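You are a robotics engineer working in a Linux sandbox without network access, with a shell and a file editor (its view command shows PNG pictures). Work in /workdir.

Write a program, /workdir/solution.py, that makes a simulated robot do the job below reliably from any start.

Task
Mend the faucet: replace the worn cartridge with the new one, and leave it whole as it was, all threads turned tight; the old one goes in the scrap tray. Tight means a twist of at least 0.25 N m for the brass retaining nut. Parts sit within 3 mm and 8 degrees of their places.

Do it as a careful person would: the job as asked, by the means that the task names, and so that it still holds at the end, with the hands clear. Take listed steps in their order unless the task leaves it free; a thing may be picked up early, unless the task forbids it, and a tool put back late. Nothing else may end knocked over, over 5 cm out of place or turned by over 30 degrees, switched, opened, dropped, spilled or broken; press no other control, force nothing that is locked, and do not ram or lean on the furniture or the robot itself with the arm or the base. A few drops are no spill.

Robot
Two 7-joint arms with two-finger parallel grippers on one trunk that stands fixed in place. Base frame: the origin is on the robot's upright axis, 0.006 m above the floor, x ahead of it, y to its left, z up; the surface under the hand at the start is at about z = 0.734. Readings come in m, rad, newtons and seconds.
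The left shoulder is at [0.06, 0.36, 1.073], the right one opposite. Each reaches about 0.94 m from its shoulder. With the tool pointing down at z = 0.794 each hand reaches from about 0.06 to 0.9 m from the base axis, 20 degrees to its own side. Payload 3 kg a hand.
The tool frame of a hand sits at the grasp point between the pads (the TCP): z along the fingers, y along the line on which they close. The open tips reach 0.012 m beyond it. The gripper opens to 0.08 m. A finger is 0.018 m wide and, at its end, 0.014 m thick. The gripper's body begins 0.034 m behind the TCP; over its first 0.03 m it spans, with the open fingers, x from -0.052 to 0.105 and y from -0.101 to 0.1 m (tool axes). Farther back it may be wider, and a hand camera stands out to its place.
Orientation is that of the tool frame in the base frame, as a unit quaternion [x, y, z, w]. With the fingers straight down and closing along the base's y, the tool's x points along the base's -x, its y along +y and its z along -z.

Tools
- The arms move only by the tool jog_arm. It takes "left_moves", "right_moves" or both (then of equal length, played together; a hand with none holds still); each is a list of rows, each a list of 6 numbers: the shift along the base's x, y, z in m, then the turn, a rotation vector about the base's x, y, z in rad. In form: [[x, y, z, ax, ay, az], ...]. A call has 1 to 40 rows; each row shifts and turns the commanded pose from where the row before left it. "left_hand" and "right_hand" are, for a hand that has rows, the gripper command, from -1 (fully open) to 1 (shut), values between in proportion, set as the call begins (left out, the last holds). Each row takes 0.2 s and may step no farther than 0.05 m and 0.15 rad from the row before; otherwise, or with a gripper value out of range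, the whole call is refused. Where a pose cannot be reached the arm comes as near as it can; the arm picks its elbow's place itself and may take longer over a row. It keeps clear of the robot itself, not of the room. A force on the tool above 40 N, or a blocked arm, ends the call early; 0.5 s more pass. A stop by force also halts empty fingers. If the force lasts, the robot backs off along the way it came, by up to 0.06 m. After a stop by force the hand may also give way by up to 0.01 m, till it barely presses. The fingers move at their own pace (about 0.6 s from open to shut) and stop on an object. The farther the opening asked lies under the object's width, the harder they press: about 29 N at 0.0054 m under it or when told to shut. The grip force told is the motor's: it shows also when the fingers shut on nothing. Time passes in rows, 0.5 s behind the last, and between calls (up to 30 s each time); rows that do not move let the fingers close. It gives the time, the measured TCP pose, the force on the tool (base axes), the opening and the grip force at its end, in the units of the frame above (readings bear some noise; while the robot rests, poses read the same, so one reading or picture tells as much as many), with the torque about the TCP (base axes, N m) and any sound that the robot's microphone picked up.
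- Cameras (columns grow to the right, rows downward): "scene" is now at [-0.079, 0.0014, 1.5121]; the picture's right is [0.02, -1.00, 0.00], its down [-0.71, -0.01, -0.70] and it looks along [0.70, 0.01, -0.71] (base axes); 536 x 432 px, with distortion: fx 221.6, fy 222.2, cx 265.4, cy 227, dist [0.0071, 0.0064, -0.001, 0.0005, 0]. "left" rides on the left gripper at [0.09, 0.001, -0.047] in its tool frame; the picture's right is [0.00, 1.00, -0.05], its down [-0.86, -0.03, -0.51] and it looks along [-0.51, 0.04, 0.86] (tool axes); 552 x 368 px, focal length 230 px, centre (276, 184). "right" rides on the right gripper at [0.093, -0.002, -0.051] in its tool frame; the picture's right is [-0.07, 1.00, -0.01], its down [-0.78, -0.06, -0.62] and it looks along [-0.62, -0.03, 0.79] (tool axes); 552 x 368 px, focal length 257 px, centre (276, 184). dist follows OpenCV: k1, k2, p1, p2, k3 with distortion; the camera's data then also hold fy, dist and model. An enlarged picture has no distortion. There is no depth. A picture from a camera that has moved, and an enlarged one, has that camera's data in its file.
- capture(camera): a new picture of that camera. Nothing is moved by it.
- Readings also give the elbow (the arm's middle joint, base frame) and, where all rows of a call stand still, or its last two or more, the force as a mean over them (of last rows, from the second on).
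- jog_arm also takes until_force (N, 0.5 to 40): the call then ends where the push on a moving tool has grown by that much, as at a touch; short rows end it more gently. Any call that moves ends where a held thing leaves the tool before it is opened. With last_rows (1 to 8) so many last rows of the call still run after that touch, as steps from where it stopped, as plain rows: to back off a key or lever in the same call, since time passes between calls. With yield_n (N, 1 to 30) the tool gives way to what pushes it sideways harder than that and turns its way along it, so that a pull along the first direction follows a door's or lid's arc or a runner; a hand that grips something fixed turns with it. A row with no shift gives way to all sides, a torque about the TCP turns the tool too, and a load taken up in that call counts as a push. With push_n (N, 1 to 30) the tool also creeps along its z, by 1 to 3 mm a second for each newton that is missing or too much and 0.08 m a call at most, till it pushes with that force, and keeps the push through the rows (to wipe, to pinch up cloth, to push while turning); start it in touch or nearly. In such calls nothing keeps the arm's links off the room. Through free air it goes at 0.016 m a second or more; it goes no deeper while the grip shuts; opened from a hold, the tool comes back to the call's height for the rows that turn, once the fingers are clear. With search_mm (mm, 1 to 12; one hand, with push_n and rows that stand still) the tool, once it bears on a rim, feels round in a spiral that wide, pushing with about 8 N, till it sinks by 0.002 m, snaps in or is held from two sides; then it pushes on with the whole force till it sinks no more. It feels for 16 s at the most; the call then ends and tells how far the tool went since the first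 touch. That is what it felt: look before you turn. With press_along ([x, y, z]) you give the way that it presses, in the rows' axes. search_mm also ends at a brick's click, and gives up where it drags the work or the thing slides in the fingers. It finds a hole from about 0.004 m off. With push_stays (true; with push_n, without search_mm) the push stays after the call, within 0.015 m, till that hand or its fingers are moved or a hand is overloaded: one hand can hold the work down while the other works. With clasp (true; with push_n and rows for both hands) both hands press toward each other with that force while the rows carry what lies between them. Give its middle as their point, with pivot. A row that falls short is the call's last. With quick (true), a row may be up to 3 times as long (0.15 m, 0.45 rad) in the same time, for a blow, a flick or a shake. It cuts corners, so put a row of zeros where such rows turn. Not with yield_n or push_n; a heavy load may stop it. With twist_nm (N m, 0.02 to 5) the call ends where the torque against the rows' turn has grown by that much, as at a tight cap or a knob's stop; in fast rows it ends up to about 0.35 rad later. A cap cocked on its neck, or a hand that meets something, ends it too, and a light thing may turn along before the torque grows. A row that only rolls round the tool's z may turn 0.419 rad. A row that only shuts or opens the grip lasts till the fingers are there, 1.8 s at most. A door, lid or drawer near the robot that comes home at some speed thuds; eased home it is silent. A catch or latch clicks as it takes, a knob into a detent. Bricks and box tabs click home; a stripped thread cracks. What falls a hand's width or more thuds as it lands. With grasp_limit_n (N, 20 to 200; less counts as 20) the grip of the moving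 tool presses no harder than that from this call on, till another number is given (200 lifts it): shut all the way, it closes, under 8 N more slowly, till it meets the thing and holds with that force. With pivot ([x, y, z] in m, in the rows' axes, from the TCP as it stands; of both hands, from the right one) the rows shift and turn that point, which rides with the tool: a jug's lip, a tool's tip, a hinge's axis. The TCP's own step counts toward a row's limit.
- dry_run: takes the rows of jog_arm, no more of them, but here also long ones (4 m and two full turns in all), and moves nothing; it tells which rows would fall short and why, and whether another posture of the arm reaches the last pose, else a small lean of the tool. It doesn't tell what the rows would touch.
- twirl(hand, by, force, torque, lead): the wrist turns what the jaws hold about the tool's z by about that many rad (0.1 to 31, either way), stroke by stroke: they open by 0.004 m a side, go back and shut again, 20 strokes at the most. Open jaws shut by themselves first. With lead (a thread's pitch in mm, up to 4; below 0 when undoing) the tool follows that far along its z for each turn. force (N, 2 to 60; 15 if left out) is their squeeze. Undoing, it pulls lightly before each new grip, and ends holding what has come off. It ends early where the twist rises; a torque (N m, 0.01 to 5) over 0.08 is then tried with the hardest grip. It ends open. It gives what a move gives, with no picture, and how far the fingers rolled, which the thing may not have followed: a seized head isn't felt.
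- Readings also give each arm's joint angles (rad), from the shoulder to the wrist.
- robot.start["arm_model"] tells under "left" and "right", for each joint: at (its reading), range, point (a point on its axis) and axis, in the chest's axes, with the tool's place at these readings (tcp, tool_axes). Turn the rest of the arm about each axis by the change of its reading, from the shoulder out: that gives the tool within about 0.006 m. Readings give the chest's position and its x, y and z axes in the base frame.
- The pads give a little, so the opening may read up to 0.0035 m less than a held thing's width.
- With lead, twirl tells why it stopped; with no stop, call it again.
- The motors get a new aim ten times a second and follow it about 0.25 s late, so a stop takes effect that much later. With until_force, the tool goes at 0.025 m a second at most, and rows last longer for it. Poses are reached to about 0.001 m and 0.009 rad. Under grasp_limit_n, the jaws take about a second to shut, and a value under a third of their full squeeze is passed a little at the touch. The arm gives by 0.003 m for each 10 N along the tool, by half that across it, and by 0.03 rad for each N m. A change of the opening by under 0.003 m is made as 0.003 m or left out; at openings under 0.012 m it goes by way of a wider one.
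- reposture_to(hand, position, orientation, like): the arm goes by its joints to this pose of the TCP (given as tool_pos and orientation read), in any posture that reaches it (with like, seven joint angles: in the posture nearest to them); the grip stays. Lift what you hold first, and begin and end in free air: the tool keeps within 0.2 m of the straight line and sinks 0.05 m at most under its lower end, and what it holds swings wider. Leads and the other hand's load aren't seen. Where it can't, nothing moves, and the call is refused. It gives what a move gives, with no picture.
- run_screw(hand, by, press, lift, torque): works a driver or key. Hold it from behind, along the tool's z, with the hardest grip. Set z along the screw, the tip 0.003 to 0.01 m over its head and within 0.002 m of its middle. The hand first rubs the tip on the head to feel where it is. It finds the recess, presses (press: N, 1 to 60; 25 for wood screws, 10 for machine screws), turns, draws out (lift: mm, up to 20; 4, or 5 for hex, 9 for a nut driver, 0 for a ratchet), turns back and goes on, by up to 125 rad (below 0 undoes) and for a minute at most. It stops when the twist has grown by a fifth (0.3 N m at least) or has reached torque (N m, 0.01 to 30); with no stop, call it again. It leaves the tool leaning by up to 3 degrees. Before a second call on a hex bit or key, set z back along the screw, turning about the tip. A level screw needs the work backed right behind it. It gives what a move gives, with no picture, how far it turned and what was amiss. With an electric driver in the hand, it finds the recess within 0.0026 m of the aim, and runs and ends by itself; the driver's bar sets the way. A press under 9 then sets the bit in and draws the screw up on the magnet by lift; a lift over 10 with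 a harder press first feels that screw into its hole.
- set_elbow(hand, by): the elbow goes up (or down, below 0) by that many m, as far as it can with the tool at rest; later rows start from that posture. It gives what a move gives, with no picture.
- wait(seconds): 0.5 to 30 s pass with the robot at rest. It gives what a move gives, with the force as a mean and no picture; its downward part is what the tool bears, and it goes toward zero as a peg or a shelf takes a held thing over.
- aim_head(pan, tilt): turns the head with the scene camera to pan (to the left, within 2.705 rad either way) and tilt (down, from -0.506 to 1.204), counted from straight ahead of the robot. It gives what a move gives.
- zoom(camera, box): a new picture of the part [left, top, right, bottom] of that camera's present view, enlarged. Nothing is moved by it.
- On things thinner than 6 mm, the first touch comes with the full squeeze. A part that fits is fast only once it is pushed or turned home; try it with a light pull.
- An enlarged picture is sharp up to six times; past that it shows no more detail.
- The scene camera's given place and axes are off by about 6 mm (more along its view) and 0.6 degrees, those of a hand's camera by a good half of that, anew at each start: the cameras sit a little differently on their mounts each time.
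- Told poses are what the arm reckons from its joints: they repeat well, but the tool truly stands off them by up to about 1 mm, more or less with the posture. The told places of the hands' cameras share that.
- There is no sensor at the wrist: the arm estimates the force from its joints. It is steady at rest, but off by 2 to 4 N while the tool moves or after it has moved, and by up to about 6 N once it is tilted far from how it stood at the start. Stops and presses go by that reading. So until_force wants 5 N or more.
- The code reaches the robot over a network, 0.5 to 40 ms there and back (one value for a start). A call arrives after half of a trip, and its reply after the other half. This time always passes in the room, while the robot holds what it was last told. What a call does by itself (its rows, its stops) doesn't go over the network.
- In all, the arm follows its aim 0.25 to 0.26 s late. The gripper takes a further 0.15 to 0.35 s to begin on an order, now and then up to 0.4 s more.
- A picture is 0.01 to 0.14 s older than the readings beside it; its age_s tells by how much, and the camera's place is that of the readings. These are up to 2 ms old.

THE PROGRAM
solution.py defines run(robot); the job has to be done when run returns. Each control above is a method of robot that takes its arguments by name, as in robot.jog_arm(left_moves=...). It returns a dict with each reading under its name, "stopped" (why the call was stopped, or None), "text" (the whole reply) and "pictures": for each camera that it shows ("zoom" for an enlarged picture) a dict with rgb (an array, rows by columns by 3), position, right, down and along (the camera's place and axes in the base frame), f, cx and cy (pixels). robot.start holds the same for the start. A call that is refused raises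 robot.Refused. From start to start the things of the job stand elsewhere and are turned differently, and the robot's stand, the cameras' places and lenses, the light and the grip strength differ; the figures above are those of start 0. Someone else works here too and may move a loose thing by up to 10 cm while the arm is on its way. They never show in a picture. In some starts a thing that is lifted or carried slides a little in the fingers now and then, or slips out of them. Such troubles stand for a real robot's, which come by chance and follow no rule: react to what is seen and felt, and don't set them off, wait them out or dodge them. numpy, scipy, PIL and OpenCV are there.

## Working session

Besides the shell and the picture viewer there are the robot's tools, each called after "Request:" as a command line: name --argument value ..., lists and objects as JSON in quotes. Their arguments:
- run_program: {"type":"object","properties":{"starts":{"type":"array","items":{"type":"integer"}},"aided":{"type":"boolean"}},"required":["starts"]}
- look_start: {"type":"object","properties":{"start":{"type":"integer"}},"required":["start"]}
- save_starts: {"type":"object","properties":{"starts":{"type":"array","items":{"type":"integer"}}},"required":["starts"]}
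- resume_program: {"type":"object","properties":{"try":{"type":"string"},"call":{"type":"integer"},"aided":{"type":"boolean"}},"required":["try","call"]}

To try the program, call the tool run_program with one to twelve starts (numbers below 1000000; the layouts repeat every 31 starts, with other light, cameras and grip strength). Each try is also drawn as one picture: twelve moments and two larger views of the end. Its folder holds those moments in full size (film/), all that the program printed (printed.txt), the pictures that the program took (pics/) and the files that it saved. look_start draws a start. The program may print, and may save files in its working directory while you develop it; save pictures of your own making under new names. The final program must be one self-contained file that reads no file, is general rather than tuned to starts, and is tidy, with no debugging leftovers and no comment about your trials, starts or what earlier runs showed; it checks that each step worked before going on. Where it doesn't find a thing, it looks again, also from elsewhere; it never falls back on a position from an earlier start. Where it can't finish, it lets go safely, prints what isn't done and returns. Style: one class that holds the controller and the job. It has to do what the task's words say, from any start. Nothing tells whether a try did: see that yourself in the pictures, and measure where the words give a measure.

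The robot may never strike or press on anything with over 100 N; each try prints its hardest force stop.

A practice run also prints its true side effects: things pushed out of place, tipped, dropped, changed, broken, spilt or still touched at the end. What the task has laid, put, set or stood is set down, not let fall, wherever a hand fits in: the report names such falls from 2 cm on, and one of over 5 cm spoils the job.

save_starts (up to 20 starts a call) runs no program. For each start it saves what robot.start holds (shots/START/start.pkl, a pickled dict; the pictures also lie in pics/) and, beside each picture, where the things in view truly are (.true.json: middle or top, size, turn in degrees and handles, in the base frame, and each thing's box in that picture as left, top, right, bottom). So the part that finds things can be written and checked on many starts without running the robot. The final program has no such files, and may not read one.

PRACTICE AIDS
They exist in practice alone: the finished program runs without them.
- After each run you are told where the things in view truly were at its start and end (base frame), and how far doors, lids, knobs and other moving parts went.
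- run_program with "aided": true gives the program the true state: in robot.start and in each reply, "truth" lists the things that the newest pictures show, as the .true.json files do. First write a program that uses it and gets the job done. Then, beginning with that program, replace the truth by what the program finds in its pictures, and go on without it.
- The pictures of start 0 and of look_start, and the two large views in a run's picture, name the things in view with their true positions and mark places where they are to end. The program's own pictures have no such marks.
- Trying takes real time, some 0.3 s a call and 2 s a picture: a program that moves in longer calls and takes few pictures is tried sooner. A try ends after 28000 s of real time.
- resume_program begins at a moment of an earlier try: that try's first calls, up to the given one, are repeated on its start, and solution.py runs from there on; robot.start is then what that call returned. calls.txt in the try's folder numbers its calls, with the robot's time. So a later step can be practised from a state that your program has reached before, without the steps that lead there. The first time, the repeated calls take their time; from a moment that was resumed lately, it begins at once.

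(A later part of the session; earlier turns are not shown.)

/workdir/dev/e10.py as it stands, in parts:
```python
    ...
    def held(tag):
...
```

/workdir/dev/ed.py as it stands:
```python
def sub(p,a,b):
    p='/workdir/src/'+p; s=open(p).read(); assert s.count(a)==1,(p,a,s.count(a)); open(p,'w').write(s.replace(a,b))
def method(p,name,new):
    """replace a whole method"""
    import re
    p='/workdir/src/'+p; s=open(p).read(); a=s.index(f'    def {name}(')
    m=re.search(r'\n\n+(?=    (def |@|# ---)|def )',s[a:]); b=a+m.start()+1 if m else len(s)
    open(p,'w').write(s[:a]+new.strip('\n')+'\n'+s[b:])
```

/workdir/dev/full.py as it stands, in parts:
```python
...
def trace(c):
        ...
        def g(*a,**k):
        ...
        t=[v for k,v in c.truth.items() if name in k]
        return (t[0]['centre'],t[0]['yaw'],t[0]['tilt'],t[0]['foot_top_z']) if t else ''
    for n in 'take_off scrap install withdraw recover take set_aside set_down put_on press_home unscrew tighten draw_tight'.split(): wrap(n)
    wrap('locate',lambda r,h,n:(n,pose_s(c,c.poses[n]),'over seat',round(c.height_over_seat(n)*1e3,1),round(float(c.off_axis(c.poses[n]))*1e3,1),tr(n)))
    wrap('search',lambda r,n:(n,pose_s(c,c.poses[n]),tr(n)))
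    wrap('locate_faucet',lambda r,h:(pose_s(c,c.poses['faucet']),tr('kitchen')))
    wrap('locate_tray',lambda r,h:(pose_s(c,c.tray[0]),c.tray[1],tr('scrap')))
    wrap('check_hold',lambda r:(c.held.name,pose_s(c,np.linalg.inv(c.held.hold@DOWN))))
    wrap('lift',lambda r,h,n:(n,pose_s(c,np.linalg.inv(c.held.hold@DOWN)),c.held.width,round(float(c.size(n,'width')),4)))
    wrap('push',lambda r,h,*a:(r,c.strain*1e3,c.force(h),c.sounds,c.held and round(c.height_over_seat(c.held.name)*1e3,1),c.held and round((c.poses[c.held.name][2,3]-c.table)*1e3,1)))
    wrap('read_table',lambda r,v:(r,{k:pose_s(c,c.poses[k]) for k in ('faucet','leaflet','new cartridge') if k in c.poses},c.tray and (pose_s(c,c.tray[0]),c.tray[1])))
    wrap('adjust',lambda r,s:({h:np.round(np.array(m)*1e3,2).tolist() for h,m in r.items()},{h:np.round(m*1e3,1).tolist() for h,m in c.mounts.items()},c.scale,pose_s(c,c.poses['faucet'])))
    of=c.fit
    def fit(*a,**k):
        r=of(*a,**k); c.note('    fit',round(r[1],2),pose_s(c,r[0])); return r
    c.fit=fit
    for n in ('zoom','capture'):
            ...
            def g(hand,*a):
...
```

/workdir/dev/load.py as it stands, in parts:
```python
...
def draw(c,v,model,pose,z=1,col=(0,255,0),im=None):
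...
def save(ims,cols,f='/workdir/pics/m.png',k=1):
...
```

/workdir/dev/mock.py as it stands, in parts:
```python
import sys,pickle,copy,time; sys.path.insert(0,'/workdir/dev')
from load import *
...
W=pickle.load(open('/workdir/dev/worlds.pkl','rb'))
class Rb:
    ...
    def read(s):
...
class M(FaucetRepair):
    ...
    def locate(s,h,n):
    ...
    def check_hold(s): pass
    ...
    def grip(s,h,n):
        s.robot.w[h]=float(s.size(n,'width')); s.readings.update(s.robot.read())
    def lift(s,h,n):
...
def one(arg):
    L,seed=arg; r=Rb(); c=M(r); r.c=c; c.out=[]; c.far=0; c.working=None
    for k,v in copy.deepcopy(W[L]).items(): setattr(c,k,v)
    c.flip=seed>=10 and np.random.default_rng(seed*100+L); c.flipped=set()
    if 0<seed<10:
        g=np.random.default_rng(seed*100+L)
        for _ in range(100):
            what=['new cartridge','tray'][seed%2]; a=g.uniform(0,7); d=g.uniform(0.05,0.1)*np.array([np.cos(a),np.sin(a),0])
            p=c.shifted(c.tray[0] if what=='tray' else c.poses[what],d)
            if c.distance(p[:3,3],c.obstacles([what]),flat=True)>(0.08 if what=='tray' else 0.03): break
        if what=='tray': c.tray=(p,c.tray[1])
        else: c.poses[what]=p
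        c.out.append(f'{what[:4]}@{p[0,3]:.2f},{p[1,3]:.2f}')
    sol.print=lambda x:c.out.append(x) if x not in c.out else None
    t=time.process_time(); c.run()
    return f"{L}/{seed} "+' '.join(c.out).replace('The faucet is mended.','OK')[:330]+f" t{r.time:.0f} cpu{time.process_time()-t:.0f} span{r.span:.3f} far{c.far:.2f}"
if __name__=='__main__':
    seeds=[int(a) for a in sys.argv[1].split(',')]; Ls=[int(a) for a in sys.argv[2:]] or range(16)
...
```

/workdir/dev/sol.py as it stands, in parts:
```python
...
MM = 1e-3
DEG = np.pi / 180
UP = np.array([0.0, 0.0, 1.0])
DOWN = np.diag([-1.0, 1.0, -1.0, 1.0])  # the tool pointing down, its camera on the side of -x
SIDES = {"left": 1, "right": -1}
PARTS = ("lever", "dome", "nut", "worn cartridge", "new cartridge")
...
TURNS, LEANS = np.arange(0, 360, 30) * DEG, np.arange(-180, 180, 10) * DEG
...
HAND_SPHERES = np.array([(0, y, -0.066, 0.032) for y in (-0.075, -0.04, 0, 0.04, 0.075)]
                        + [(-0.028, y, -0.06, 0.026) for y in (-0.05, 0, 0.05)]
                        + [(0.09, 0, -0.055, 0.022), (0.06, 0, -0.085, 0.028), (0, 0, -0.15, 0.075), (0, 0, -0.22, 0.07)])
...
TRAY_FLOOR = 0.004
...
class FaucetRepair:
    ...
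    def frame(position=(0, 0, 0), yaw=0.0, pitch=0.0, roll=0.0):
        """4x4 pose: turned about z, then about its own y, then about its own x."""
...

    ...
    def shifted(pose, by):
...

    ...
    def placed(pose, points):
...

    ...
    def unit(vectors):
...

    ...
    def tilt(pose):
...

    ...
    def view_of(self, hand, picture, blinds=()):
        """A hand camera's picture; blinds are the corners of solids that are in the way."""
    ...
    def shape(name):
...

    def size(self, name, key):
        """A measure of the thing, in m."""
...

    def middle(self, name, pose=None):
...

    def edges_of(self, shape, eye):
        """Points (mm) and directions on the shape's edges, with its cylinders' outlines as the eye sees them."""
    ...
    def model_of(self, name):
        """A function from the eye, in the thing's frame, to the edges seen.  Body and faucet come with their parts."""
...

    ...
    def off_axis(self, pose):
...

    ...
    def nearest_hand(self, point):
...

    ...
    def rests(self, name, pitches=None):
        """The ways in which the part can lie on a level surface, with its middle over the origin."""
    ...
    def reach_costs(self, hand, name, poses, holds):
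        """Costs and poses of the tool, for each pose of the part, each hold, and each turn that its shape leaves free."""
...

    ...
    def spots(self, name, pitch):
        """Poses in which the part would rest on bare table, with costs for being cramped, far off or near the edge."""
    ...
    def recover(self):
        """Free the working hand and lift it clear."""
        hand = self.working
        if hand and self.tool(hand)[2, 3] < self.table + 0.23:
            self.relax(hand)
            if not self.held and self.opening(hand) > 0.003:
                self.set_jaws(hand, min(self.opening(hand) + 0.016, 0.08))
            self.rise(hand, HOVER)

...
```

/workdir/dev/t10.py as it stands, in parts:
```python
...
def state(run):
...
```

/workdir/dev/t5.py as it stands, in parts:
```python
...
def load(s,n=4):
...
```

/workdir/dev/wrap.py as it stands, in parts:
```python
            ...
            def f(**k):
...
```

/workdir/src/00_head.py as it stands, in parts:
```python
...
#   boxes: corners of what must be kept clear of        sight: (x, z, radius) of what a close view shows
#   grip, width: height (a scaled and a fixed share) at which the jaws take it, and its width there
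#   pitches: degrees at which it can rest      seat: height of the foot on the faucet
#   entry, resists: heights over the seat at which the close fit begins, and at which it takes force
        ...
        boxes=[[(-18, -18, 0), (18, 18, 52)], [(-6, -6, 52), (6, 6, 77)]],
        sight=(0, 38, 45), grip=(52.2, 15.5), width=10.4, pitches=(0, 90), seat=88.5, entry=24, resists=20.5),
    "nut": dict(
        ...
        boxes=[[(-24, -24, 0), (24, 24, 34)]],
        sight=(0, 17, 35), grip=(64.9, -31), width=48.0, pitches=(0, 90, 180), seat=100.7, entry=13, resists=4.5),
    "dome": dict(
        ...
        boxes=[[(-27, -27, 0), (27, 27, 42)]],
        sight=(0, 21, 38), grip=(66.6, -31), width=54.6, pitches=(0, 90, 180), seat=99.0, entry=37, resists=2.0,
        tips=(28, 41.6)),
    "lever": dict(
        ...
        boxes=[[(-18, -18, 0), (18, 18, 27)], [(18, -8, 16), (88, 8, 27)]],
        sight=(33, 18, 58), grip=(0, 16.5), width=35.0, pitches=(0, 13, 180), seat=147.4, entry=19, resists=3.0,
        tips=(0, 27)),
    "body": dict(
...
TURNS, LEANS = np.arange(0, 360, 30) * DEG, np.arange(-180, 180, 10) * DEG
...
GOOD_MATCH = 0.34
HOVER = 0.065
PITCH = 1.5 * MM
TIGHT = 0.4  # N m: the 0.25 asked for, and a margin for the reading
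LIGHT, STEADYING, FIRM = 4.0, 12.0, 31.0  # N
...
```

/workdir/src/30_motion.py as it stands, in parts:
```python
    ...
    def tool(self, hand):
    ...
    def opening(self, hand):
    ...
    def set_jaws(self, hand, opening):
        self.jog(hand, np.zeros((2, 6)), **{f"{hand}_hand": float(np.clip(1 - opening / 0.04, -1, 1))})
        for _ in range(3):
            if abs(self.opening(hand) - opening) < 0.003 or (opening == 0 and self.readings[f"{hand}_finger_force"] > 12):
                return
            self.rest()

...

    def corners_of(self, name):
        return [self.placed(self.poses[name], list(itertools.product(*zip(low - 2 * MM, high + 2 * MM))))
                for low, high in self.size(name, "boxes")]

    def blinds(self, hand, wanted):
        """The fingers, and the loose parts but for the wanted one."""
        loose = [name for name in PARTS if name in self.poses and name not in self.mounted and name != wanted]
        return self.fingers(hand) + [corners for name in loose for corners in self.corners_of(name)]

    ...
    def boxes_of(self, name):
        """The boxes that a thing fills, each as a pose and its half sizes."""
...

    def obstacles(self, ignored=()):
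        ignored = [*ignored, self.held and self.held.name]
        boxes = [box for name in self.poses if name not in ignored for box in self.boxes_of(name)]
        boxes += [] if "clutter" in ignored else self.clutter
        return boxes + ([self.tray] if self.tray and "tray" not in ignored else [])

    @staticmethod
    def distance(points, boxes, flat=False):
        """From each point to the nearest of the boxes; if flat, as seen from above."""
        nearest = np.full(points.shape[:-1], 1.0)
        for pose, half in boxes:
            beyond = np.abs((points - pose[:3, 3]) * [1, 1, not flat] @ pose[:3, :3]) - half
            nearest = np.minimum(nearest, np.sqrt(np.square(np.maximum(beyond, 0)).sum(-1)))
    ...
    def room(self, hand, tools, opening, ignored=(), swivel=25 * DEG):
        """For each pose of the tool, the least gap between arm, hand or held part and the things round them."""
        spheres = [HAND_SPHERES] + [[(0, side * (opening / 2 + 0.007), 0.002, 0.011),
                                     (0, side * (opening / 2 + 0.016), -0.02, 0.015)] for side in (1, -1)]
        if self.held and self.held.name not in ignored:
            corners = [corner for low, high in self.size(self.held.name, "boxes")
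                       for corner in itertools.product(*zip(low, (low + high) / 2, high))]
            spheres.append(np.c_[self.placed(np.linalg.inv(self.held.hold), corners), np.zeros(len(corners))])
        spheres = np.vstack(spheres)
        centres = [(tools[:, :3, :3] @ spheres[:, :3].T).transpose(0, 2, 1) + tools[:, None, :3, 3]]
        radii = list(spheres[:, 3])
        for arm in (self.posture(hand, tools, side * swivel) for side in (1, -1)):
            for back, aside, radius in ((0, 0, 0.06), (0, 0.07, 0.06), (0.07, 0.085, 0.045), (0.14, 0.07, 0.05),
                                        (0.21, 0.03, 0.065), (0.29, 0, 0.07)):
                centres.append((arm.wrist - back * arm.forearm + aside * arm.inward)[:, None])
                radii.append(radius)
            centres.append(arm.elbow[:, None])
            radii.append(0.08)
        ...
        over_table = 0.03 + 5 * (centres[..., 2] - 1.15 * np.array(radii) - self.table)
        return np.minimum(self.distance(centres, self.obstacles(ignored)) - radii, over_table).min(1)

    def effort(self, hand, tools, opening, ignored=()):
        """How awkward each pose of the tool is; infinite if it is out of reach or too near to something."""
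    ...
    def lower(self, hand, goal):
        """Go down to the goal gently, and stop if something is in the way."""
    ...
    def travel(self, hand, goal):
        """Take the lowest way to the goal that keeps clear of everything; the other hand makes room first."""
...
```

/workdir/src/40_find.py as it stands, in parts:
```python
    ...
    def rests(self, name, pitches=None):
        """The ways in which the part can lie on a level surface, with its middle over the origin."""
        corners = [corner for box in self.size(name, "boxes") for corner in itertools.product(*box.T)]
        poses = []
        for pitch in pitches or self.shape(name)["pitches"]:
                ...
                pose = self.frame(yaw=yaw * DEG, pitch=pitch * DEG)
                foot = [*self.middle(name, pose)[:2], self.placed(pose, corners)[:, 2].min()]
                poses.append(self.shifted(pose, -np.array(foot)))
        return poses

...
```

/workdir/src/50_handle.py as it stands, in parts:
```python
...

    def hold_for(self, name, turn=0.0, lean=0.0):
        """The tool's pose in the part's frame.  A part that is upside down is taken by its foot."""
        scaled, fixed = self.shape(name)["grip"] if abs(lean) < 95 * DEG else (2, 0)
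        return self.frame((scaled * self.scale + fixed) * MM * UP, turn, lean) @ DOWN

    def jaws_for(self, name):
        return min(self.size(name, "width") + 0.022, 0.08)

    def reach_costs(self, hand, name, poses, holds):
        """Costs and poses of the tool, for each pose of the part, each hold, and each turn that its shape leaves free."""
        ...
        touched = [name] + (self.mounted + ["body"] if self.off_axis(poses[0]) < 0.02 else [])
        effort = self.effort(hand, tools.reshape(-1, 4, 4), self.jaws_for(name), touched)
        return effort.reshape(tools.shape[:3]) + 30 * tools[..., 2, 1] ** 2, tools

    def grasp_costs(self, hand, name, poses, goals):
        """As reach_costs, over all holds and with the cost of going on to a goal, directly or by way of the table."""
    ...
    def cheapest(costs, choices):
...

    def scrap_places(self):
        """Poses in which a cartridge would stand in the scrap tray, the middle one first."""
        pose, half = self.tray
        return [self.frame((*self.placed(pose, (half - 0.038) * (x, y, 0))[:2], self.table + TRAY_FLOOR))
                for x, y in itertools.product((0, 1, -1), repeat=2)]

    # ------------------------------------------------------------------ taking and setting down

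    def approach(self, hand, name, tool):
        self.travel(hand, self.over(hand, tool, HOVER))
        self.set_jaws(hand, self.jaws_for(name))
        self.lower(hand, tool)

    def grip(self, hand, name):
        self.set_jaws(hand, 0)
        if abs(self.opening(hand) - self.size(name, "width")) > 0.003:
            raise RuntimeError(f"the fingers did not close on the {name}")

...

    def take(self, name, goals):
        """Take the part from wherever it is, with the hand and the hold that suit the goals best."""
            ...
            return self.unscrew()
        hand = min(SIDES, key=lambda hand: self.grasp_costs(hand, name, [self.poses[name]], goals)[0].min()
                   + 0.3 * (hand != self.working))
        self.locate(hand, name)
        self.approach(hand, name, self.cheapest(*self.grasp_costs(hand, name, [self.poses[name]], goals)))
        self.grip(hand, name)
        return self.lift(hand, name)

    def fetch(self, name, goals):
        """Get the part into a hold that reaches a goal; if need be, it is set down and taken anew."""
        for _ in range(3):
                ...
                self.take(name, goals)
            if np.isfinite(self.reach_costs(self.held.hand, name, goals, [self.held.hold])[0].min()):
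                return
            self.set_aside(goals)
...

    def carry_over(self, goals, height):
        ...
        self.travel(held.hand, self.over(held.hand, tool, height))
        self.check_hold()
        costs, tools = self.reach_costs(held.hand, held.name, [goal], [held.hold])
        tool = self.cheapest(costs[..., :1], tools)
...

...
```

```bash
cd /workdir && for s in 63 65 68; do ./lg.sh 027_start$s | grep -E "^< (lift|check_hold) .(worn|new)" | cut -c1-150; echo; done; ./lg.sh 027_start72 | grep -E "dome|Trouble" | cut -c1-200 | head -40
```

```text
< lift (worn cartridge,[0.2,0.2,-63.8] ypr [-59.7,-0.2,0.3],0.0095,0.0096) cpu 0.0 
< lift (worn cartridge,[63.8,0.2,-0.3] ypr [137.6,89.8,-42.4],0.0088,0.0096) cpu 0.0 
< check_hold (worn cartridge,[63.8,0.2,-0.3] ypr [137.6,89.8,-42.4]) cpu 0.2 0.04 0.13
< lift (worn cartridge,[-40.6,-0.3,-49.3] ypr [-0.1,39.9,-0.1],0.0095,0.0096) cpu 0.0 
< check_hold (worn cartridge,[-40.8,0.2,-49.6] ypr [-0.1,39.9,-0.1]) cpu 0.2 0.49 0.5
< lift (new cartridge,[-11.3,-0.4,-62.6] ypr [60.7,5.0,8.7],0.0092,0.0096) cpu 0.0 
< lift (new cartridge,[-55.6,-0.2,-31.6] ypr [0.1,60.1,-0.0],0.0088,0.0096) cpu 0.0 
< check_hold (new cartridge,[-56.3,-0.1,-32.0] ypr [0.1,60.1,-0.0]) cpu 0.2 0.6 0.62

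< lift (worn cartridge,[0.8,-0.1,-62.5] ypr [-60.1,0.1,0.1],0.0085,0.0093) cpu 0.0 
< lift (worn cartridge,[58.3,-0.2,-20.9] ypr [180.0,69.9,-0.1],0.0082,0.0093) cpu 0.0 
< check_hold (worn cartridge,[58.3,-0.2,-20.9] ypr [180.0,69.9,-0.1]) cpu 0.2 0.17 0.21
< lift (worn cartridge,[-39.8,-0.1,-48.8] ypr [-0.1,40.1,-0.1],0.0085,0.0093) cpu 0.0 
< check_hold (worn cartridge,[-40.5,-0.1,-49.6] ypr [-0.1,40.1,-0.1]) cpu 0.2 0.51 0.52
< lift (new cartridge,[0.4,-0.4,-62.2] ypr [-60.0,0.3,0.1],0.0092,0.0093) cpu 0.0 

< lift (worn cartridge,[-0.1,0.0,-67.8] ypr [90.0,-0.2,0.0],0.0102,0.0103) cpu 0.0 
< lift (new cartridge,[0.2,0.2,-67.7] ypr [-59.7,-0.1,0.1],0.0102,0.0103) cpu 0.0 
< lift (new cartridge,[-67.0,-0.5,0.1] ypr [0.2,90.0,0.0],0.0093,0.0103) cpu 0.0 
< check_hold (new cartridge,[-67.0,-0.2,-0.1] ypr [0.2,90.0,0.0]) cpu 0.2 0.65 0.66
< lift (new cartridge,[-42.9,0.2,-51.7] ypr [-0.1,39.9,0.0],0.0102,0.0103) cpu 0.0 
< check_hold (new cartridge,[-43.2,0.3,-52.1] ypr [-0.1,39.9,0.0]) cpu 0.2 0.66 0.67

> take_off [dome] 146.3 
< locate (dome,[776.0,73.1,838.3] ypr [0.0,0.0,0.0],over seat,0.6,0.6,([0.777,0.073,0.858],81.0,0,[0.837,0.878])) cpu 0.4 0.68 0.69
< lift (dome,[0.0,-0.3,-35.1] ypr [59.7,0.1,-0.1],0.0533,0.0536) cpu 0.0 
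!! DROP dome [780.1,207.9,927.9] ypr [17.7,-0.1,0.2] height 0.187 off 0.135 
!! Trouble: the dome DROP. 
> take_off [dome] 170.8 
> search [dome] 170.8 
< search (dome,[807.3,295.9,792.2] ypr [180.0,-21.3,176.1],([0.8,0.298,0.772],-152.0,158,[0.738,0.805])) cpu 9.6 0.4 0.17 0.27 0.39 0.37 0.18 0.57
< locate (dome,[807.2,295.8,792.2] ypr [180.0,-21.3,176.2],over seat,-45.5,225.3,([0.8,0.298,0.772],-152.0,158,[0.738,0.805])) cpu 0.4 0.19 0.67
< lift (dome,[-1.2,-0.2,1.7] ypr [-37.1,-33.8,-157.0],0.054,0.0536) cpu 0.0 
< check_hold (dome,[6.2,-0.2,-3.6] ypr [-38.8,-37.0,-153.9]) cpu 0.1 0.38 0.82
!! Trouble: the nut DROP. 
> install [dome] 808.0 
< locate (dome,[530.8,332.9,781.2] ypr [180.0,0.0,180.0],over seat,-57.0,357.4,([0.531,0.334,0.76],26.0,180,[0.74,0.781])) cpu 0.3 0.82 0.82
< lift (dome,[-1.5,-0.2,0.9] ypr [73.9,-25.7,123.8],0.054,0.0536) cpu 0.0 
< check_hold (dome,[2.0,0.4,0.9] ypr [67.6,-20.6,139.6]) cpu 0.1 0.48 0.79
!! Trouble: the hand has no room or no reach there. 
> install [dome] 844.5 
< check_hold (dome,[2.2,-0.0,0.4] ypr [67.5,-20.5,139.9]) cpu 0.1 0.77 0.83
< locate (dome,[546.2,338.3,781.4] ypr [180.0,0.0,-180.0],over seat,-56.9,351.1,([0.546,0.339,0.76],-56.0,180,[0.74,0.781])) cpu 0.3 0.71 0.72
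< lift (dome,[-1.3,-0.4,0.9] ypr [73.9,-25.8,124.1],0.054,0.0536) cpu 0.0 
< check_hold (dome,[2.8,0.1,0.2] ypr [67.7,-20.8,139.5]) cpu 0.1 0.47 0.8
!! Trouble: the hand has no room or no reach there. 
> install [dome] 892.1 
< check_hold (dome,[3.0,-0.2,0.0] ypr [67.7,-20.8,139.5]) cpu 0.1 0.82 0.81
< locate (dome,[544.4,342.1,781.7] ypr [180.0,0.0,180.0],over seat,-56.6,355.2,([0.545,0.342,0.76],-148.0,180,[0.74,0.781])) cpu 0.3 0.83 0.83
< lift (dome,[-1.7,-0.2,1.3] ypr [73.5,-25.7,123.9],0.054,0.0536) cpu 0.0 
< check_hold (dome,[4.0,0.1,-1.9] ypr [67.3,-20.5,139.6]) cpu 0.1 0.47 0.73
!! Trouble: the hand has no room or no reach there. 
> install [dome] 949.6 
< check_hold (dome,[5.7,0.0,-3.1] ypr [76.3,-27.3,117.6]) cpu 0.1 0.38 0.6
!! Trouble: the hand has no room or no reach there. 
> install [dome] 958.2 
< check_hold (dome,[2.4,0.3,0.1] ypr [67.3,-20.6,139.5]) cpu 0.1 0.5 0.84
!! Trouble: the hand has no room or no reach there. 
< check_hold (dome,[2.0,-0.1,-0.1] ypr [67.2,-20.5,139.7]) cpu 0.1 0.46 0.82
!! Not done: fit the dome,fit the lever. 
```

```bash
cd /workdir && cat > dev/t11.py <<'EOF'
from t10 import *
run='027_start72'; c,k=state(run)
truth,kept=pickle.load(open(f'/workdir/runs/{run}/kept.pkl','rb'))
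ims=[]
for k in kept:
    if k['by']=='check_hold' and k['held']['name']=='dome':
        c.held=SimpleNamespace(**k['held']); c.poses=dict(k['poses']); c.mounts[k['hand']]=k['mount']
        t=[v for n,v in k['truth'].items() if 'dome' in n][0]
        print(k['n'],'tool tilt',round(c.tilt(k['tool']@DOWN)/DEG),'believed',round(c.tilt(c.poses['dome'])/DEG),'true',t['tilt'],[round(float(c.reach_costs(k['hand'],'dome',c.spots('dome',p)[1],[c.held.hold])[0].min()),1) for p in (0,90,180)])
        v=c.view_of(k['hand'],k['picture']); ims.append(draw(c,v,c.model_of('dome'),c.poses['dome']))
save(ims[:4],2,k=0.8)
EOF
python dev/t11.py
```

```text
154 tool tilt 40 believed 180 true 180 [inf, inf, 0.0]
577 tool tilt 30 believed 90 true 90 [inf, 0.0, 0.0]
581 tool tilt 44 believed 180 true 164 [inf, inf, 0.0]
608 tool tilt 30 believed 90 true 90 [inf, 0.0, 0.0]
612 tool tilt 44 believed 180 true 165 [inf, inf, 0.0]
645 tool tilt 30 believed 90 true 90 [inf, 0.0, 0.0]
650 tool tilt 44 believed 180 true 164 [inf, inf, 0.0]
654 tool tilt 24 believed 90 true 96 [inf, 0.0, inf]
658 tool tilt 44 believed 180 true 164 [inf, inf, 0.0]
```

View /workdir/pics/m.png

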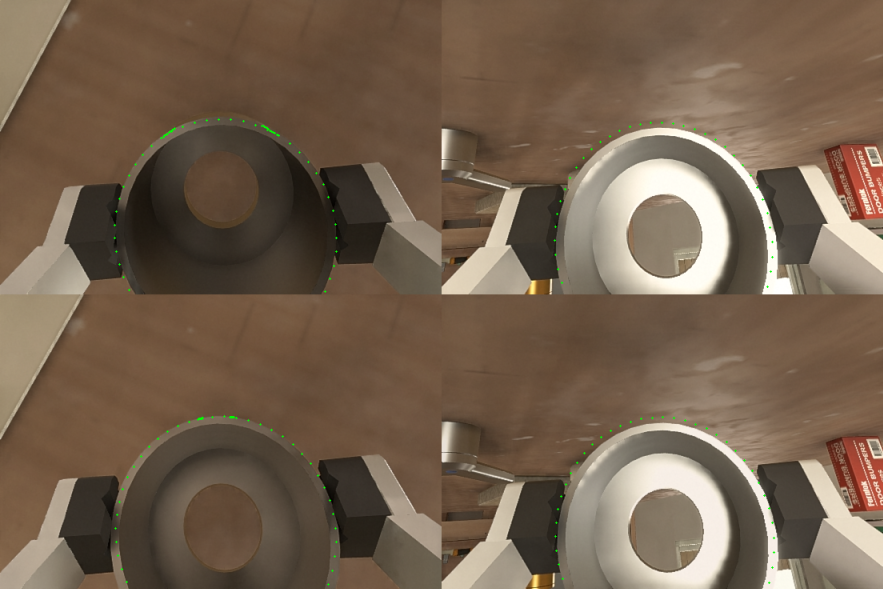

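```bash
cd /workdir && cp -r src dev/src_027 && cat > /tmp/e.py <<'EOF'
import sys; sys.path.insert(0,'/workdir/dev')
from ed import *
method('30_motion.py','obstacles','''
    def obstacles(self, ignored=()):
        """The boxes of all things but the held and the ignored ones; the tray is a floor and four walls."""
        ignored = [*ignored, self.held and self.held.name]
        boxes = [box for name in self.poses if name not in ignored for box in self.boxes_of(name)]
        if self.tray:
            pose, half = self.tray
            for side in np.array([(1, 0, 0), (-1, 0, 0), (0, 1, 0), (0, -1, 0), (0, 0, -1)]):
                thin = np.where(side, TRAY_FLOOR / 2, half)
                boxes.append((pose @ self.frame(side * (half - thin)), thin))
        return boxes + ([] if "clutter" in ignored else self.clutter)
''')
sub('30_motion.py','''        spheres = [HAND_SPHERES] + [[(0, side * (opening / 2 + 0.007), 0.002, 0.011),
                                     (0, side * (opening / 2 + 0.016), -0.02, 0.015)] for side in (1, -1)]
''','''        spheres = [[(0, side * (opening / 2 + 0.007), 0.002, 0.011), (0, side * (opening / 2 + 0.016), -0.02, 0.015)]
                   for side in (1, -1)] + [HAND_SPHERES]
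''')
sub('30_motion.py','''        return np.minimum(self.distance(centres, self.obstacles(ignored)) - radii, over_table).min(1)
''','''        gaps = self.distance(centres, self.obstacles(ignored)) - radii
        gaps[:, :4] += 0.006  # the fingers may come that much nearer
        return np.minimum(gaps, over_table).min(1)
''')
sub('50_handle.py','else (2, 0)','else (5, 0)')
sub('50_handle.py','+ 0.022, 0.08)','+ 0.016, 0.08)')
method('50_handle.py','scrap_places','''
    def scrap_places(self):
        """Poses in which a cartridge would stand in the scrap tray, the middle one first, or lie in it."""
        pose, half = self.tray
        floor = self.frame((*pose[:2, 3], self.table + TRAY_FLOOR), self.heading(pose[:3, 0]))
        standing = [self.frame((half - 0.038) * (x, y, 0)) for x, y in itertools.product((0, 1, -1), repeat=2)]
        return floor @ np.array(standing + self.rests("cartridge", [90])[::4])
''')
sub('50_handle.py','''        self.check_hold()
''','''        if self.tilt(goal) < 45 * DEG:
            self.check_hold()
''')
sub('50_handle.py','''        self.locate(hand, name)
        self.approach(hand, name, self.cheapest(*self.grasp_costs(hand, name, [self.poses[name]], goals)))
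''','''        self.locate(hand, name)
        costs, tools = self.grasp_costs(hand, name, [self.poses[name]], goals)
        if np.isinf(costs.min()) and self.off_axis(self.poses[name]) > 0.02:
            self.shove(name, goals)
            raise RuntimeError(f"the {name} had to be pushed into the open")
        self.approach(hand, name, self.cheapest(costs, tools))
''')
sub('50_handle.py','''        hand = min(SIDES, key=lambda hand: self.grasp_costs(hand, name, [self.poses[name]], goals)[0].min()
                   + 0.3 * (hand != self.working))
''','''        hand = min(SIDES, key=lambda hand: (self.grasp_costs(hand, name, [self.poses[name]], goals)[0].min()
                                            + 0.3 * (hand != self.working), hand != self.nearest_hand(self.middle(name))))
''')
sub('50_handle.py','''    def take(self, name, goals):''','''    def shoves(self, name, goals):
        """The ways to push a part to where it can be gripped: cost, hand, and the tool's first and last pose."""
        (box, half), others = self.boxes_of(name)[0], self.obstacles([name])
        centres = np.array([pose[:3, 3] for pose, _ in self.boxes_of(name)])
        stances = np.array([self.frame(centres[0] + 0.005 * UP, side, lean * DEG) @ self.frame(yaw=turn) @ DOWN
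                            for side, lean, turn in itertools.product(TURNS, (0, 25, 50), TURNS[::3])])
        for hand, heading, length in itertools.product(SIDES, TURNS, (0.025, 0.05, 0.09)):
            way = self.frame(yaw=heading)[:3, 0]
            gaps = self.distance(centres + np.linspace(0, length, 10)[:, None, None] * way, others)
            if np.all(gaps > np.minimum(gaps[0], half[0]) - 0.003):
                back = np.linalg.norm(way @ box[:3, :3] * half) + 0.02
                tools = [self.shifted(stances, (gone - back) * way) for gone in np.linspace(0, length + 0.01, 4)]
                costs = sum(self.effort(hand, poses, 0, [name]) for poses in tools) / 4 + 3 * stances[:, 2, 2]
                costs += self.grasp_costs(hand, name, [self.shifted(self.poses[name], length * way)], goals)[0].min()
                yield costs.min(), (hand, tools[0][costs.argmin()], tools[-1][costs.argmin()])

    def shove(self, name, goals):
        """With the shut fingers, push a part from where it cannot be gripped to where it can."""
        cost, plan = min(self.shoves(name, goals), key=lambda entry: entry[0], default=(np.inf, None))
        if np.isinf(cost):
            raise RuntimeError(f"no hand can get at the {name}")
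        hand, first, last = plan
        self.set_jaws(hand, 0)
        self.travel(hand, self.shifted(first, 0.015 * UP))
        self.lower(hand, first)
        self.lose(name)
        self.glide(hand, last, 0.005, until_force=11)
        self.glide(hand, self.shifted(first, 0.015 * UP), 0.01)

    def take(self, name, goals):''')
EOF
python /tmp/e.py && cat > dev/t12.py <<'EOF'
"""random drops near the faucet: how often does the planner recover?"""
from mock import *
import traceback,collections
class D(M):
    def lose(s,n):
        s.true[n]=s.poses[n]; super().lose(n)
    def search(s,n):
        s.poses[n]=s.true.pop(n); s.lost.pop(n); s.locate(s.nearest_hand(s.middle(n)),n)
    def shove(s,n,g):
        og=s.glide
        def glide(h,goal,*a,**k):
            if n in s.lost and k:
                d=goal[:3,3]-s.tool(h)[:3,3]; d-=0.01*s.unit(d); p=s.shifted(s.true[n],d); s.out.append(f'SHOVE {np.linalg.norm(d):.3f} t{s.tilt(goal@DOWN)/DEG:.0f}')
                p[2,3]+=s.level(n,p)-s.level(n,s.true[n]); s.true[n]=p
            og(h,goal,*a,**k)
        s.glide=glide
        try: super().shove(n,g)
        finally: del s.glide
    def level(s,n,p): return 0.021*s.scale*(s.distance(s.middle(n,p),s.boxes_of('faucet')[-1:],flat=True)<=0)
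    def lift(s,h,n):
        super().lift(h,n)
        if n==s.victim:
            s.victim=None; g=s.g; s.lose(n); s.robot.w[h]=0; s.readings.update(s.robot.read()); s.out=[]
            while True:
                pitch=g.choice(P[n.split()[-1]]); r=s.rests(n,[pitch]); r=r[g.integers(len(r))]; a=g.uniform(0,6.283); d=g.uniform(0.05,0.2)
                p=s.shifted(r,s.poses['faucet'][:3,3]+d*np.array([np.cos(a),np.sin(a),0])); p[2,3]+=s.level(n,p)+0.0045
                pts=s.placed(p,s.edges_of(s.shape(n),np.array([100,0,0.]))[0]*MM*s.scale)
                if s.distance(pts,s.obstacles()).min()>0: break
            p[2,3]-=0.0045; s.true[n]=p; b=s.placed(np.linalg.inv(s.poses['faucet']),s.middle(n,p)); s.out.append(f'{n} p{pitch} at {b[0]*1e3:.0f},{b[1]*1e3:.0f}'); s.at=b; s.dropped=n
            raise RuntimeError('drop')
    def attempt(s,step):
        def st():
            try: step()
            except RuntimeError as e:
                if 'drop' not in str(e) and 'pushed' not in str(e):
                    x='/'.join([f.name for f in traceback.extract_tb(sys.exc_info()[2])][-3:])
                    if x not in s.out: s.out.append(x)
                raise
        r=super().attempt(st)
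        if not r: raise StopIteration('FAIL')
        if getattr(step,'args',None)==(s.dropped,) and step.func.__name__!='take_off': raise StopIteration('ok')
        return r
P={'cartridge':[90],'nut':[0,0,90,180],'dome':[0,0,90,180],'lever':[13]}
def one(arg):
    L,seed=arg; r=Rb(); c=D(r); r.c=c; c.out=[]; c.far=0; c.working=None; c.flip=False; c.true={}; c.dropped=None
    for k,v in copy.deepcopy(W[L]).items(): setattr(c,k,v)
    c.g=np.random.default_rng(seed*100+L); c.victim=PARTS[seed%5]; sol.print=lambda x:None; sol.ATTEMPTS=4
    try: c.run()
    except StopIteration as e: res=str(e)
    return res,PARTS[seed%5],f"{res} {L}/{seed} "+' '.join(dict.fromkeys(c.out))[:200]
if __name__=='__main__':
    seeds=eval(sys.argv[1]); Ls=[int(a) for a in sys.argv[2:]] or range(16); n=collections.Counter()
    for res,p,o in Pool(2).imap(one,[(L,s) for s in seeds for L in Ls]):
        n[p,res+'+shove'*('SHOVE' in o)]+=1
        if res!='ok' or 'LIMIT' in o or len(Ls)<16: print(o,flush=True)
    print(sorted(n.items()))
EOF
time OMP_NUM_THREADS=1 python dev/t12.py 'range(5)'
```

```text
ok 0/0 lever p13 at -15,159 SHOVE 0.090 t25 LIMIT 0.399 -1.74 0.99 LIMIT 0.395 -1.84 0.99 LIMIT 0.391 -1.93 0.99 LIMIT 0.389 -1.99 0.99 lever:r33 ->0.46,-0.03 LIMIT 0.386 -2.24 0.99 LIMIT 0.388 -2.25 0.99 LI
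FAIL 1/0 lever p13 at -77,46 take/shove/shove
FAIL 2/0 lever p13 at 169,-34 take/shove/shove
FAIL 3/0 lever p13 at 170,-14 take/shove/shove
FAIL 5/0 lever p13 at 145,138 take/shove/shove
FAIL 6/0 lever p13 at 198,10 take/shove/shove
FAIL 7/0 lever p13 at 162,37 take/shove/shove
FAIL 9/0 lever p13 at 115,81 take/shove/shove
FAIL 11/0 lever p13 at 18,67 take/shove/shove
FAIL 12/0 lever p13 at 113,138 take/shove/shove
FAIL 13/0 lever p13 at 198,6 take/shove/shove
FAIL 14/0 lever p13 at 140,-68 take/shove/shove
FAIL 15/0 lever p13 at 102,89 take/shove/shove
FAIL 1/1 dome p180 at 30,-89 take/shove/shove
FAIL 3/1 dome p90 at -51,-41 take/shove/shove
FAIL 5/1 dome p90 at -79,16 take/shove/shove
FAIL 7/1 dome p0 at 28,60 take/shove/shove
FAIL 15/1 dome p180 at -38,-105 take/shove/shove
FAIL 1/2 nut p180 at 101,-78 take/shove/shove
FAIL 6/2 nut p90 at 198,27 take/shove/shove
ok 8/2 nut p180 at -53,62 nut:l40 ->0.70,0.41 LIMIT 0.562 2.93 0.92 LIMIT 0.547 2.93 0.96 LIMIT 0.516 2.68 0.99 LIMIT 0.511 2.27 1.00 LIMIT 0.501 2.99 1.00 LIMIT 0.488 2.75 0.99 LIMIT 0.481 2.50 0.99 worn:l0
FAIL 10/2 nut p180 at 47,126 take/shove/shove
FAIL 15/2 nut p180 at 149,132 take/shove/shove
FAIL 0/3 worn cartridge p90 at -89,-53 take/shove/shove
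FAIL 3/3 worn cartridge p90 at 170,26 take/shove/shove
FAIL 5/3 worn cartridge p90 at 10,-116 take/shove/shove
FAIL 10/3 worn cartridge p90 at 100,113 take/shove/shove
FAIL 11/3 worn cartridge p90 at -28,56 take/shove/shove
FAIL 12/3 worn cartridge p90 at -106,-83 take/shove/shove
FAIL 14/3 worn cartridge p90 at 45,53 shove/shove/travel
FAIL 0/4 new cartridge p90 at -28,-58 take/shove/shove
FAIL 1/4 new cartridge p90 at -19,141 take/shove/shove
FAIL 2/4 new cartridge p90 at -84,-21 take/shove/shove
FAIL 5/4 new cartridge p90 at 135,-41 take/shove/shove
FAIL 7/4 new cartridge p90 at -40,-45 take/shove/shove
FAIL 8/4 new cartridge p90 at 64,-50 take/shove/shove
FAIL 10/4 new cartridge p90 at 167,62 take/shove/shove
FAIL 11/4 new cartridge p90 at 194,49 take/shove/shove
FAIL 12/4 new cartridge p90 at -2,-74 take/shove/shove
FAIL 13/4 new cartridge p90 at 93,177 take/shove/shove
FAIL 14/4 new cartridge p90 at 100,87 shove/shove/travel
FAIL 15/4 new cartridge p90 at 55,-167 take/shove/shove
[(('dome', 'FAIL'), 5), (('dome', 'ok'), 11), (('lever', 'FAIL'), 12), (('lever', 'ok'), 3), (('lever', 'ok+shove'), 1), (('new cartridge', 'FAIL'), 12), (('new cartridge', 'ok'), 3), (('new cartridge', 'ok+shove'), 1), (('nut', 'FAIL'), 4), (('nut', 'ok'), 10), (('nut', 'ok+shove'), 2), (('worn cartridge', 'FAIL'), 7), (('worn cartridge', 'ok'), 6), (('worn cartridge', 'ok+shove'), 3)]
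real	1m50.192s
user	3m36.639s
sys	0m1.972s
```

```bash
cd /workdir && cat > dev/t13.py <<'EOF'
import t12
from t12 import *
ims=[]
def plan(s,name):
    im=np.full((300,300,3),255,np.uint8); o=s.poses['faucet'][:2,3]
    px=lambda p:np.round(150-500*(p[...,:2]-o)[...,::-1]).astype(np.int32)
    for boxes,col in ((s.obstacles([name]),(0,0,0)),(s.boxes_of(name),(255,0,0))):
        for p,h in boxes:
            c=s.placed(p,list(itertools.product(*zip(-h,h)))); cv2.polylines(im,[cv2.convexHull(px(c))],True,col)
    cv2.rectangle(im,(0,0),(299,299),(0,0,255)); return im
osh=D.shove
def shove(s,n,g):
    im=plan(s,n); p=list(s.shoves(n,g)); cv2.putText(im,f'{tag} n{len(p)} f{sum(np.isfinite(x[0]) for x in p)}',(5,15),0,0.5,(0,0,255)); ims.append(im); raise StopIteration('x')
D.shove=shove
for tag in sys.argv[1:]: one(tuple(map(int,tag.split('/'))))
save(ims,4)
EOF
python dev/t13.py 0/3 0/4 2/4 8/4 9/0 14/0 1/4 5/3 12/3 15/4 1/0 15/1
```

```text
(no output)
```

View /workdir/pics/m.png

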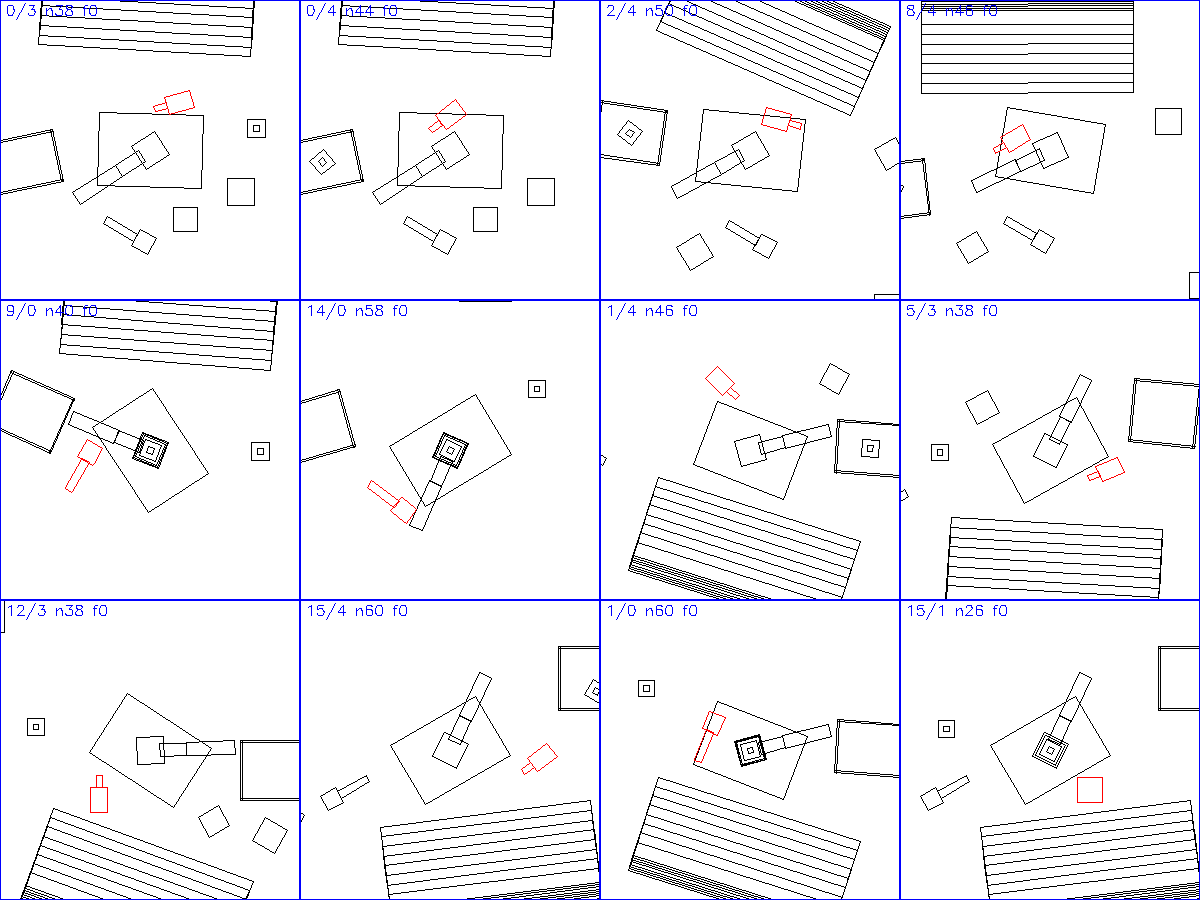

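```bash
cd /workdir && cp -r src dev/src_shove && cat > /tmp/e.py <<'EOF'
import sys,re; sys.path.insert(0,'/workdir/dev')
from ed import *
p='/workdir/src/50_handle.py'; s=open(p).read()
a=s.index('    def shoves('); b=s.index('    def take(self'); s=s[:a]+s[b:]; open(p,'w').write(s)
sub('00_head.py','''#   grip, width: height (a scaled and a fixed share) at which the jaws take it, and its width there
''','''#   grips: (x, z, unscaled addition to z, width) where the jaws take it; all but the first are for a fallen part
''')
sub('00_head.py','''sight=(0, 38, 45), grip=(52.2, 15.5), width=10.4, pitches''','''grips=[(0, 52.2, 15.5, 10.2), (0, 22, 0, 36.0)],
        sight=(0, 38, 45), pitches''')
sub('00_head.py','''sight=(0, 17, 35), grip=(64.9, -31), width=48.0, pitches''','''grips=[(0, 64.9, -31, 48.0), (0, 5, 0, 48.0)],
        sight=(0, 17, 35), pitches''')
sub('00_head.py','''sight=(0, 21, 38), grip=(66.6, -31), width=54.6, pitches=(0, 90, 180), seat=99.0, entry=37, resists=2.0,
        tips''','''grips=[(0, 66.6, -31, 54.6), (0, 5, 0, 54.6)],
        sight=(0, 21, 38), pitches=(0, 90, 180), seat=99.0, entry=37, resists=2.0, tips''')
sub('00_head.py','''sight=(33, 18, 58), grip=(0, 16.5), width=35.0, pitches=(0, 13, 180), seat=147.4, entry=19, resists=3.0,
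        tips''','''grips=[(0, 0, 16.5, 35.0), (58, 23, 3, 15.3)],
        sight=(33, 18, 58), pitches=(0, 13), seat=147.4, entry=19, resists=3.0, tips''')
method('50_handle.py','hold_for','''
    def hold_for(self, name, grip=0, turn=0.0, lean=0.0):
        """The tool's pose in the part's frame."""
        x, z, addition, _ = self.size(name, "grips")[grip]
        return self.frame((x, 0, z + addition / self.scale), turn, lean) @ DOWN

    def grip_of(self, name, hold):
        """The number of the grip that the hold is nearest to."""
        return min((0, 1), key=lambda grip: np.linalg.norm((self.hold_for(name, grip) - hold)[:3, 3]))

    def width_at(self, name, tool):
        return self.size(name, "grips")[self.grip_of(name, np.linalg.inv(self.poses[name]) @ tool), 3]
''')
s=open(p).read(); a=s.index('    def jaws_for('); b=s.index('    def reach_costs('); s=s[:a]+s[b:]; open(p,'w').write(s)
sub('50_handle.py','''        effort = self.effort(hand, tools.reshape(-1, 4, 4), self.jaws_for(name), touched)
''','''        width = self.size(name, "grips")[self.grip_of(name, holds[0]), 3]
        effort = self.effort(hand, tools.reshape(-1, 4, 4), width + JAW_PLAY, touched)
''')
method('50_handle.py','grasp_costs','''
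    def grasp_costs(self, hand, name, poses, goals, grip=0):
        """As reach_costs, over all holds and with the cost of going on to a goal, directly or by way of the table."""
        choices = itertools.product(TURNS[[0, 1, 5, 6, 7, 11] if grip == 0 else [0, 6]] if name == "lever" else [0], LEANS)
        choices = np.array([choice for choice in choices if self.fits_hand(name, self.hold_for(name, grip, *choice))])
        holds = [self.hold_for(name, grip, *choice) for choice in choices]
        onward = np.minimum(self.reach_costs(hand, name, goals, holds)[0].min((0, 2)), 9)
        turns, leans = choices.T
        costs, tools = self.reach_costs(hand, name, poses, holds)
        return costs + (onward + 0.5 * np.sin(turns / 2) + 20 * np.sin(turns) ** 2 + 12 * leans ** 2)[:, None], tools

    def fits_hand(self, name, hold):
        return self.placed(np.linalg.inv(hold), self.corners(name))[..., 2].min() > -0.0335
''')
sub('50_handle.py','''        self.set_jaws(hand, self.jaws_for(name))
        self.lower(hand, tool)''','''        self.set_jaws(hand, self.width_at(name, tool) + JAW_PLAY)
        self.lower(hand, tool)''')
sub('50_handle.py','self.size(name, "width")) > 0.003','self.width_at(name, self.tool(hand))) > 0.003')
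sub('50_handle.py','''        self.set_jaws(hand, self.jaws_for(name))

''','''        self.set_jaws(hand, self.opening(hand) + JAW_PLAY)

''')
sub('50_handle.py','''        hand = min(SIDES, key=lambda hand: (self.grasp_costs(hand, name, [self.poses[name]], goals)[0].min()
                                            + 0.3 * (hand != self.working), hand != self.nearest_hand(self.middle(name))))
        self.locate(hand, name)
        costs, tools = self.grasp_costs(hand, name, [self.poses[name]], goals)
        if np.isinf(costs.min()) and self.off_axis(self.poses[name]) > 0.02:
            self.shove(name, goals)
            raise RuntimeError(f"the {name} had to be pushed into the open")
        self.approach(hand, name, self.cheapest(costs, tools))
''','''        ways = list(itertools.product((0, 1), SIDES))
        grip, hand = ways[np.argmin([self.grasp_costs(hand, name, [self.poses[name]], goals, grip)[0].min()
                                     + 200 * grip + 0.3 * (hand != self.working) for grip, hand in ways])]
        self.locate(hand, name)
        self.approach(hand, name, self.cheapest(*self.grasp_costs(hand, name, [self.poses[name]], goals, grip)))
''')
sub('50_handle.py','''            if np.isfinite(self.reach_costs(self.held.hand, name, goals, [self.held.hold])[0].min()):
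                return''','''            hand, hold = self.held.hand, self.held.hold
            suits = self.grip_of(name, hold) == 0 or self.off_axis(goals[0]) > 0.02
            if suits and np.isfinite(self.reach_costs(hand, name, goals, [hold])[0].min()):
                return''')
sub('50_handle.py','''        for _ in range(3):
            if not self.held:''','''        for _ in range(4):
            if not self.held:''')
method('30_motion.py','corners_of','''
    def corners(self, name, margin=0.0):
        """The corners of each of the thing's boxes, in its own frame."""
        return np.array([list(itertools.product(*zip(low - margin, high + margin))) for low, high in self.size(name, "boxes")])
''')
sub('30_motion.py','[corners for name in loose for corners in self.corners_of(name)]','[box for name in loose for box in self.placed(self.poses[name], self.corners(name, 2 * MM))]')
sub('40_find.py','''        corners = [corner for box in self.size(name, "boxes") for corner in itertools.product(*box.T)]
        poses = []''','''        poses = []''')
sub('40_find.py','self.placed(pose, corners)[:, 2].min()','self.placed(pose, self.corners(name))[..., 2].min()')
sub('00_head.py','HOVER = 0.065\n','HOVER = 0.065\nJAW_PLAY = 0.016\n')
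EOF
python /tmp/e.py && sed -i "s/float(s.size(n,'width'))/float(s.width_at(n,s.tool(h)))/" dev/mock.py && sed -i "s/,round(float(c.size(n,'width')),4)//" dev/full.py && time OMP_NUM_THREADS=1 python dev/t12.py 'range(5)' | cut -c1-150
```

```text
FAIL 2/0 lever p13 at 169,-34 take_off/take/cheapest
FAIL 3/0 lever p13 at 170,-14 take_off/take/cheapest
FAIL 5/0 lever p13 at 145,138 take_off/take/cheapest
FAIL 7/0 lever p13 at 162,37 take_off/take/cheapest
FAIL 11/0 lever p13 at 18,67 take_off/take/cheapest
FAIL 13/0 lever p13 at 198,6 take_off/take/cheapest
FAIL 15/0 lever p13 at 102,89 take_off/take/cheapest
FAIL 1/1 dome p180 at 30,-89 take_off/take/cheapest
FAIL 3/1 dome p90 at -51,-41 take_off/take/cheapest
FAIL 5/1 dome p90 at -79,16 take_off/take/cheapest
FAIL 7/1 dome p0 at 28,60 take_off/take/cheapest
FAIL 15/1 dome p180 at -38,-105 take_off/take/cheapest
FAIL 1/2 nut p180 at 101,-78 take_off/take/cheapest
FAIL 4/2 nut p90 at -143,-3 take_off/take/cheapest
FAIL 6/2 nut p90 at 198,27 take_off/take/cheapest
ok 8/2 nut p180 at -53,62 nut:l40 ->0.70,0.41 LIMIT 0.562 2.93 0.92 LIMIT 0.547 2.93 0.96 LIMIT 0.516 2.68 0.99 LIMIT 0.511 2.27 1.00 LIMIT 0.501 2.99
FAIL 10/2 nut p180 at 47,126 take_off/take/cheapest
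FAIL 15/2 nut p180 at 149,132 take_off/take/cheapest
FAIL 0/3 worn cartridge p90 at -89,-53 fetch/take/cheapest
FAIL 2/3 worn cartridge p90 at -142,141 fetch/take/cheapest
FAIL 3/3 worn cartridge p90 at 170,26 fetch/take/cheapest
FAIL 5/3 worn cartridge p90 at 10,-116 fetch/take/cheapest
FAIL 10/3 worn cartridge p90 at 100,113 fetch/take/cheapest
FAIL 11/3 worn cartridge p90 at -28,56 worn:l30 fetch/set_aside/cheapest
FAIL 12/3 worn cartridge p90 at -106,-83 fetch/take/cheapest
FAIL 14/3 worn cartridge p90 at 45,53 fetch/take/cheapest
FAIL 1/4 new cartridge p90 at -19,141 fetch/take/cheapest
FAIL 2/4 new cartridge p90 at -84,-21 fetch/take/cheapest
FAIL 4/4 new cartridge p90 at -21,-119 fetch/take/cheapest
FAIL 5/4 new cartridge p90 at 135,-41 fetch/take/cheapest
FAIL 7/4 new cartridge p90 at -40,-45 fetch/take/cheapest
FAIL 8/4 new cartridge p90 at 64,-50 fetch/take/cheapest
FAIL 10/4 new cartridge p90 at 167,62 fetch/take/cheapest
FAIL 11/4 new cartridge p90 at 194,49 fetch/take/cheapest
FAIL 12/4 new cartridge p90 at -2,-74 fetch/take/cheapest
FAIL 13/4 new cartridge p90 at 93,177 fetch/take/cheapest
FAIL 14/4 new cartridge p90 at 100,87 fetch/take/cheapest
[(('dome', 'FAIL'), 5), (('dome', 'ok'), 11), (('lever', 'FAIL'), 7), (('lever', 'ok'), 9), (('new cartridge', 'FAIL'), 11), (('new cartridge', 'ok'),
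real	1m8.916s
user	2m12.919s
sys	0m2.934s
```

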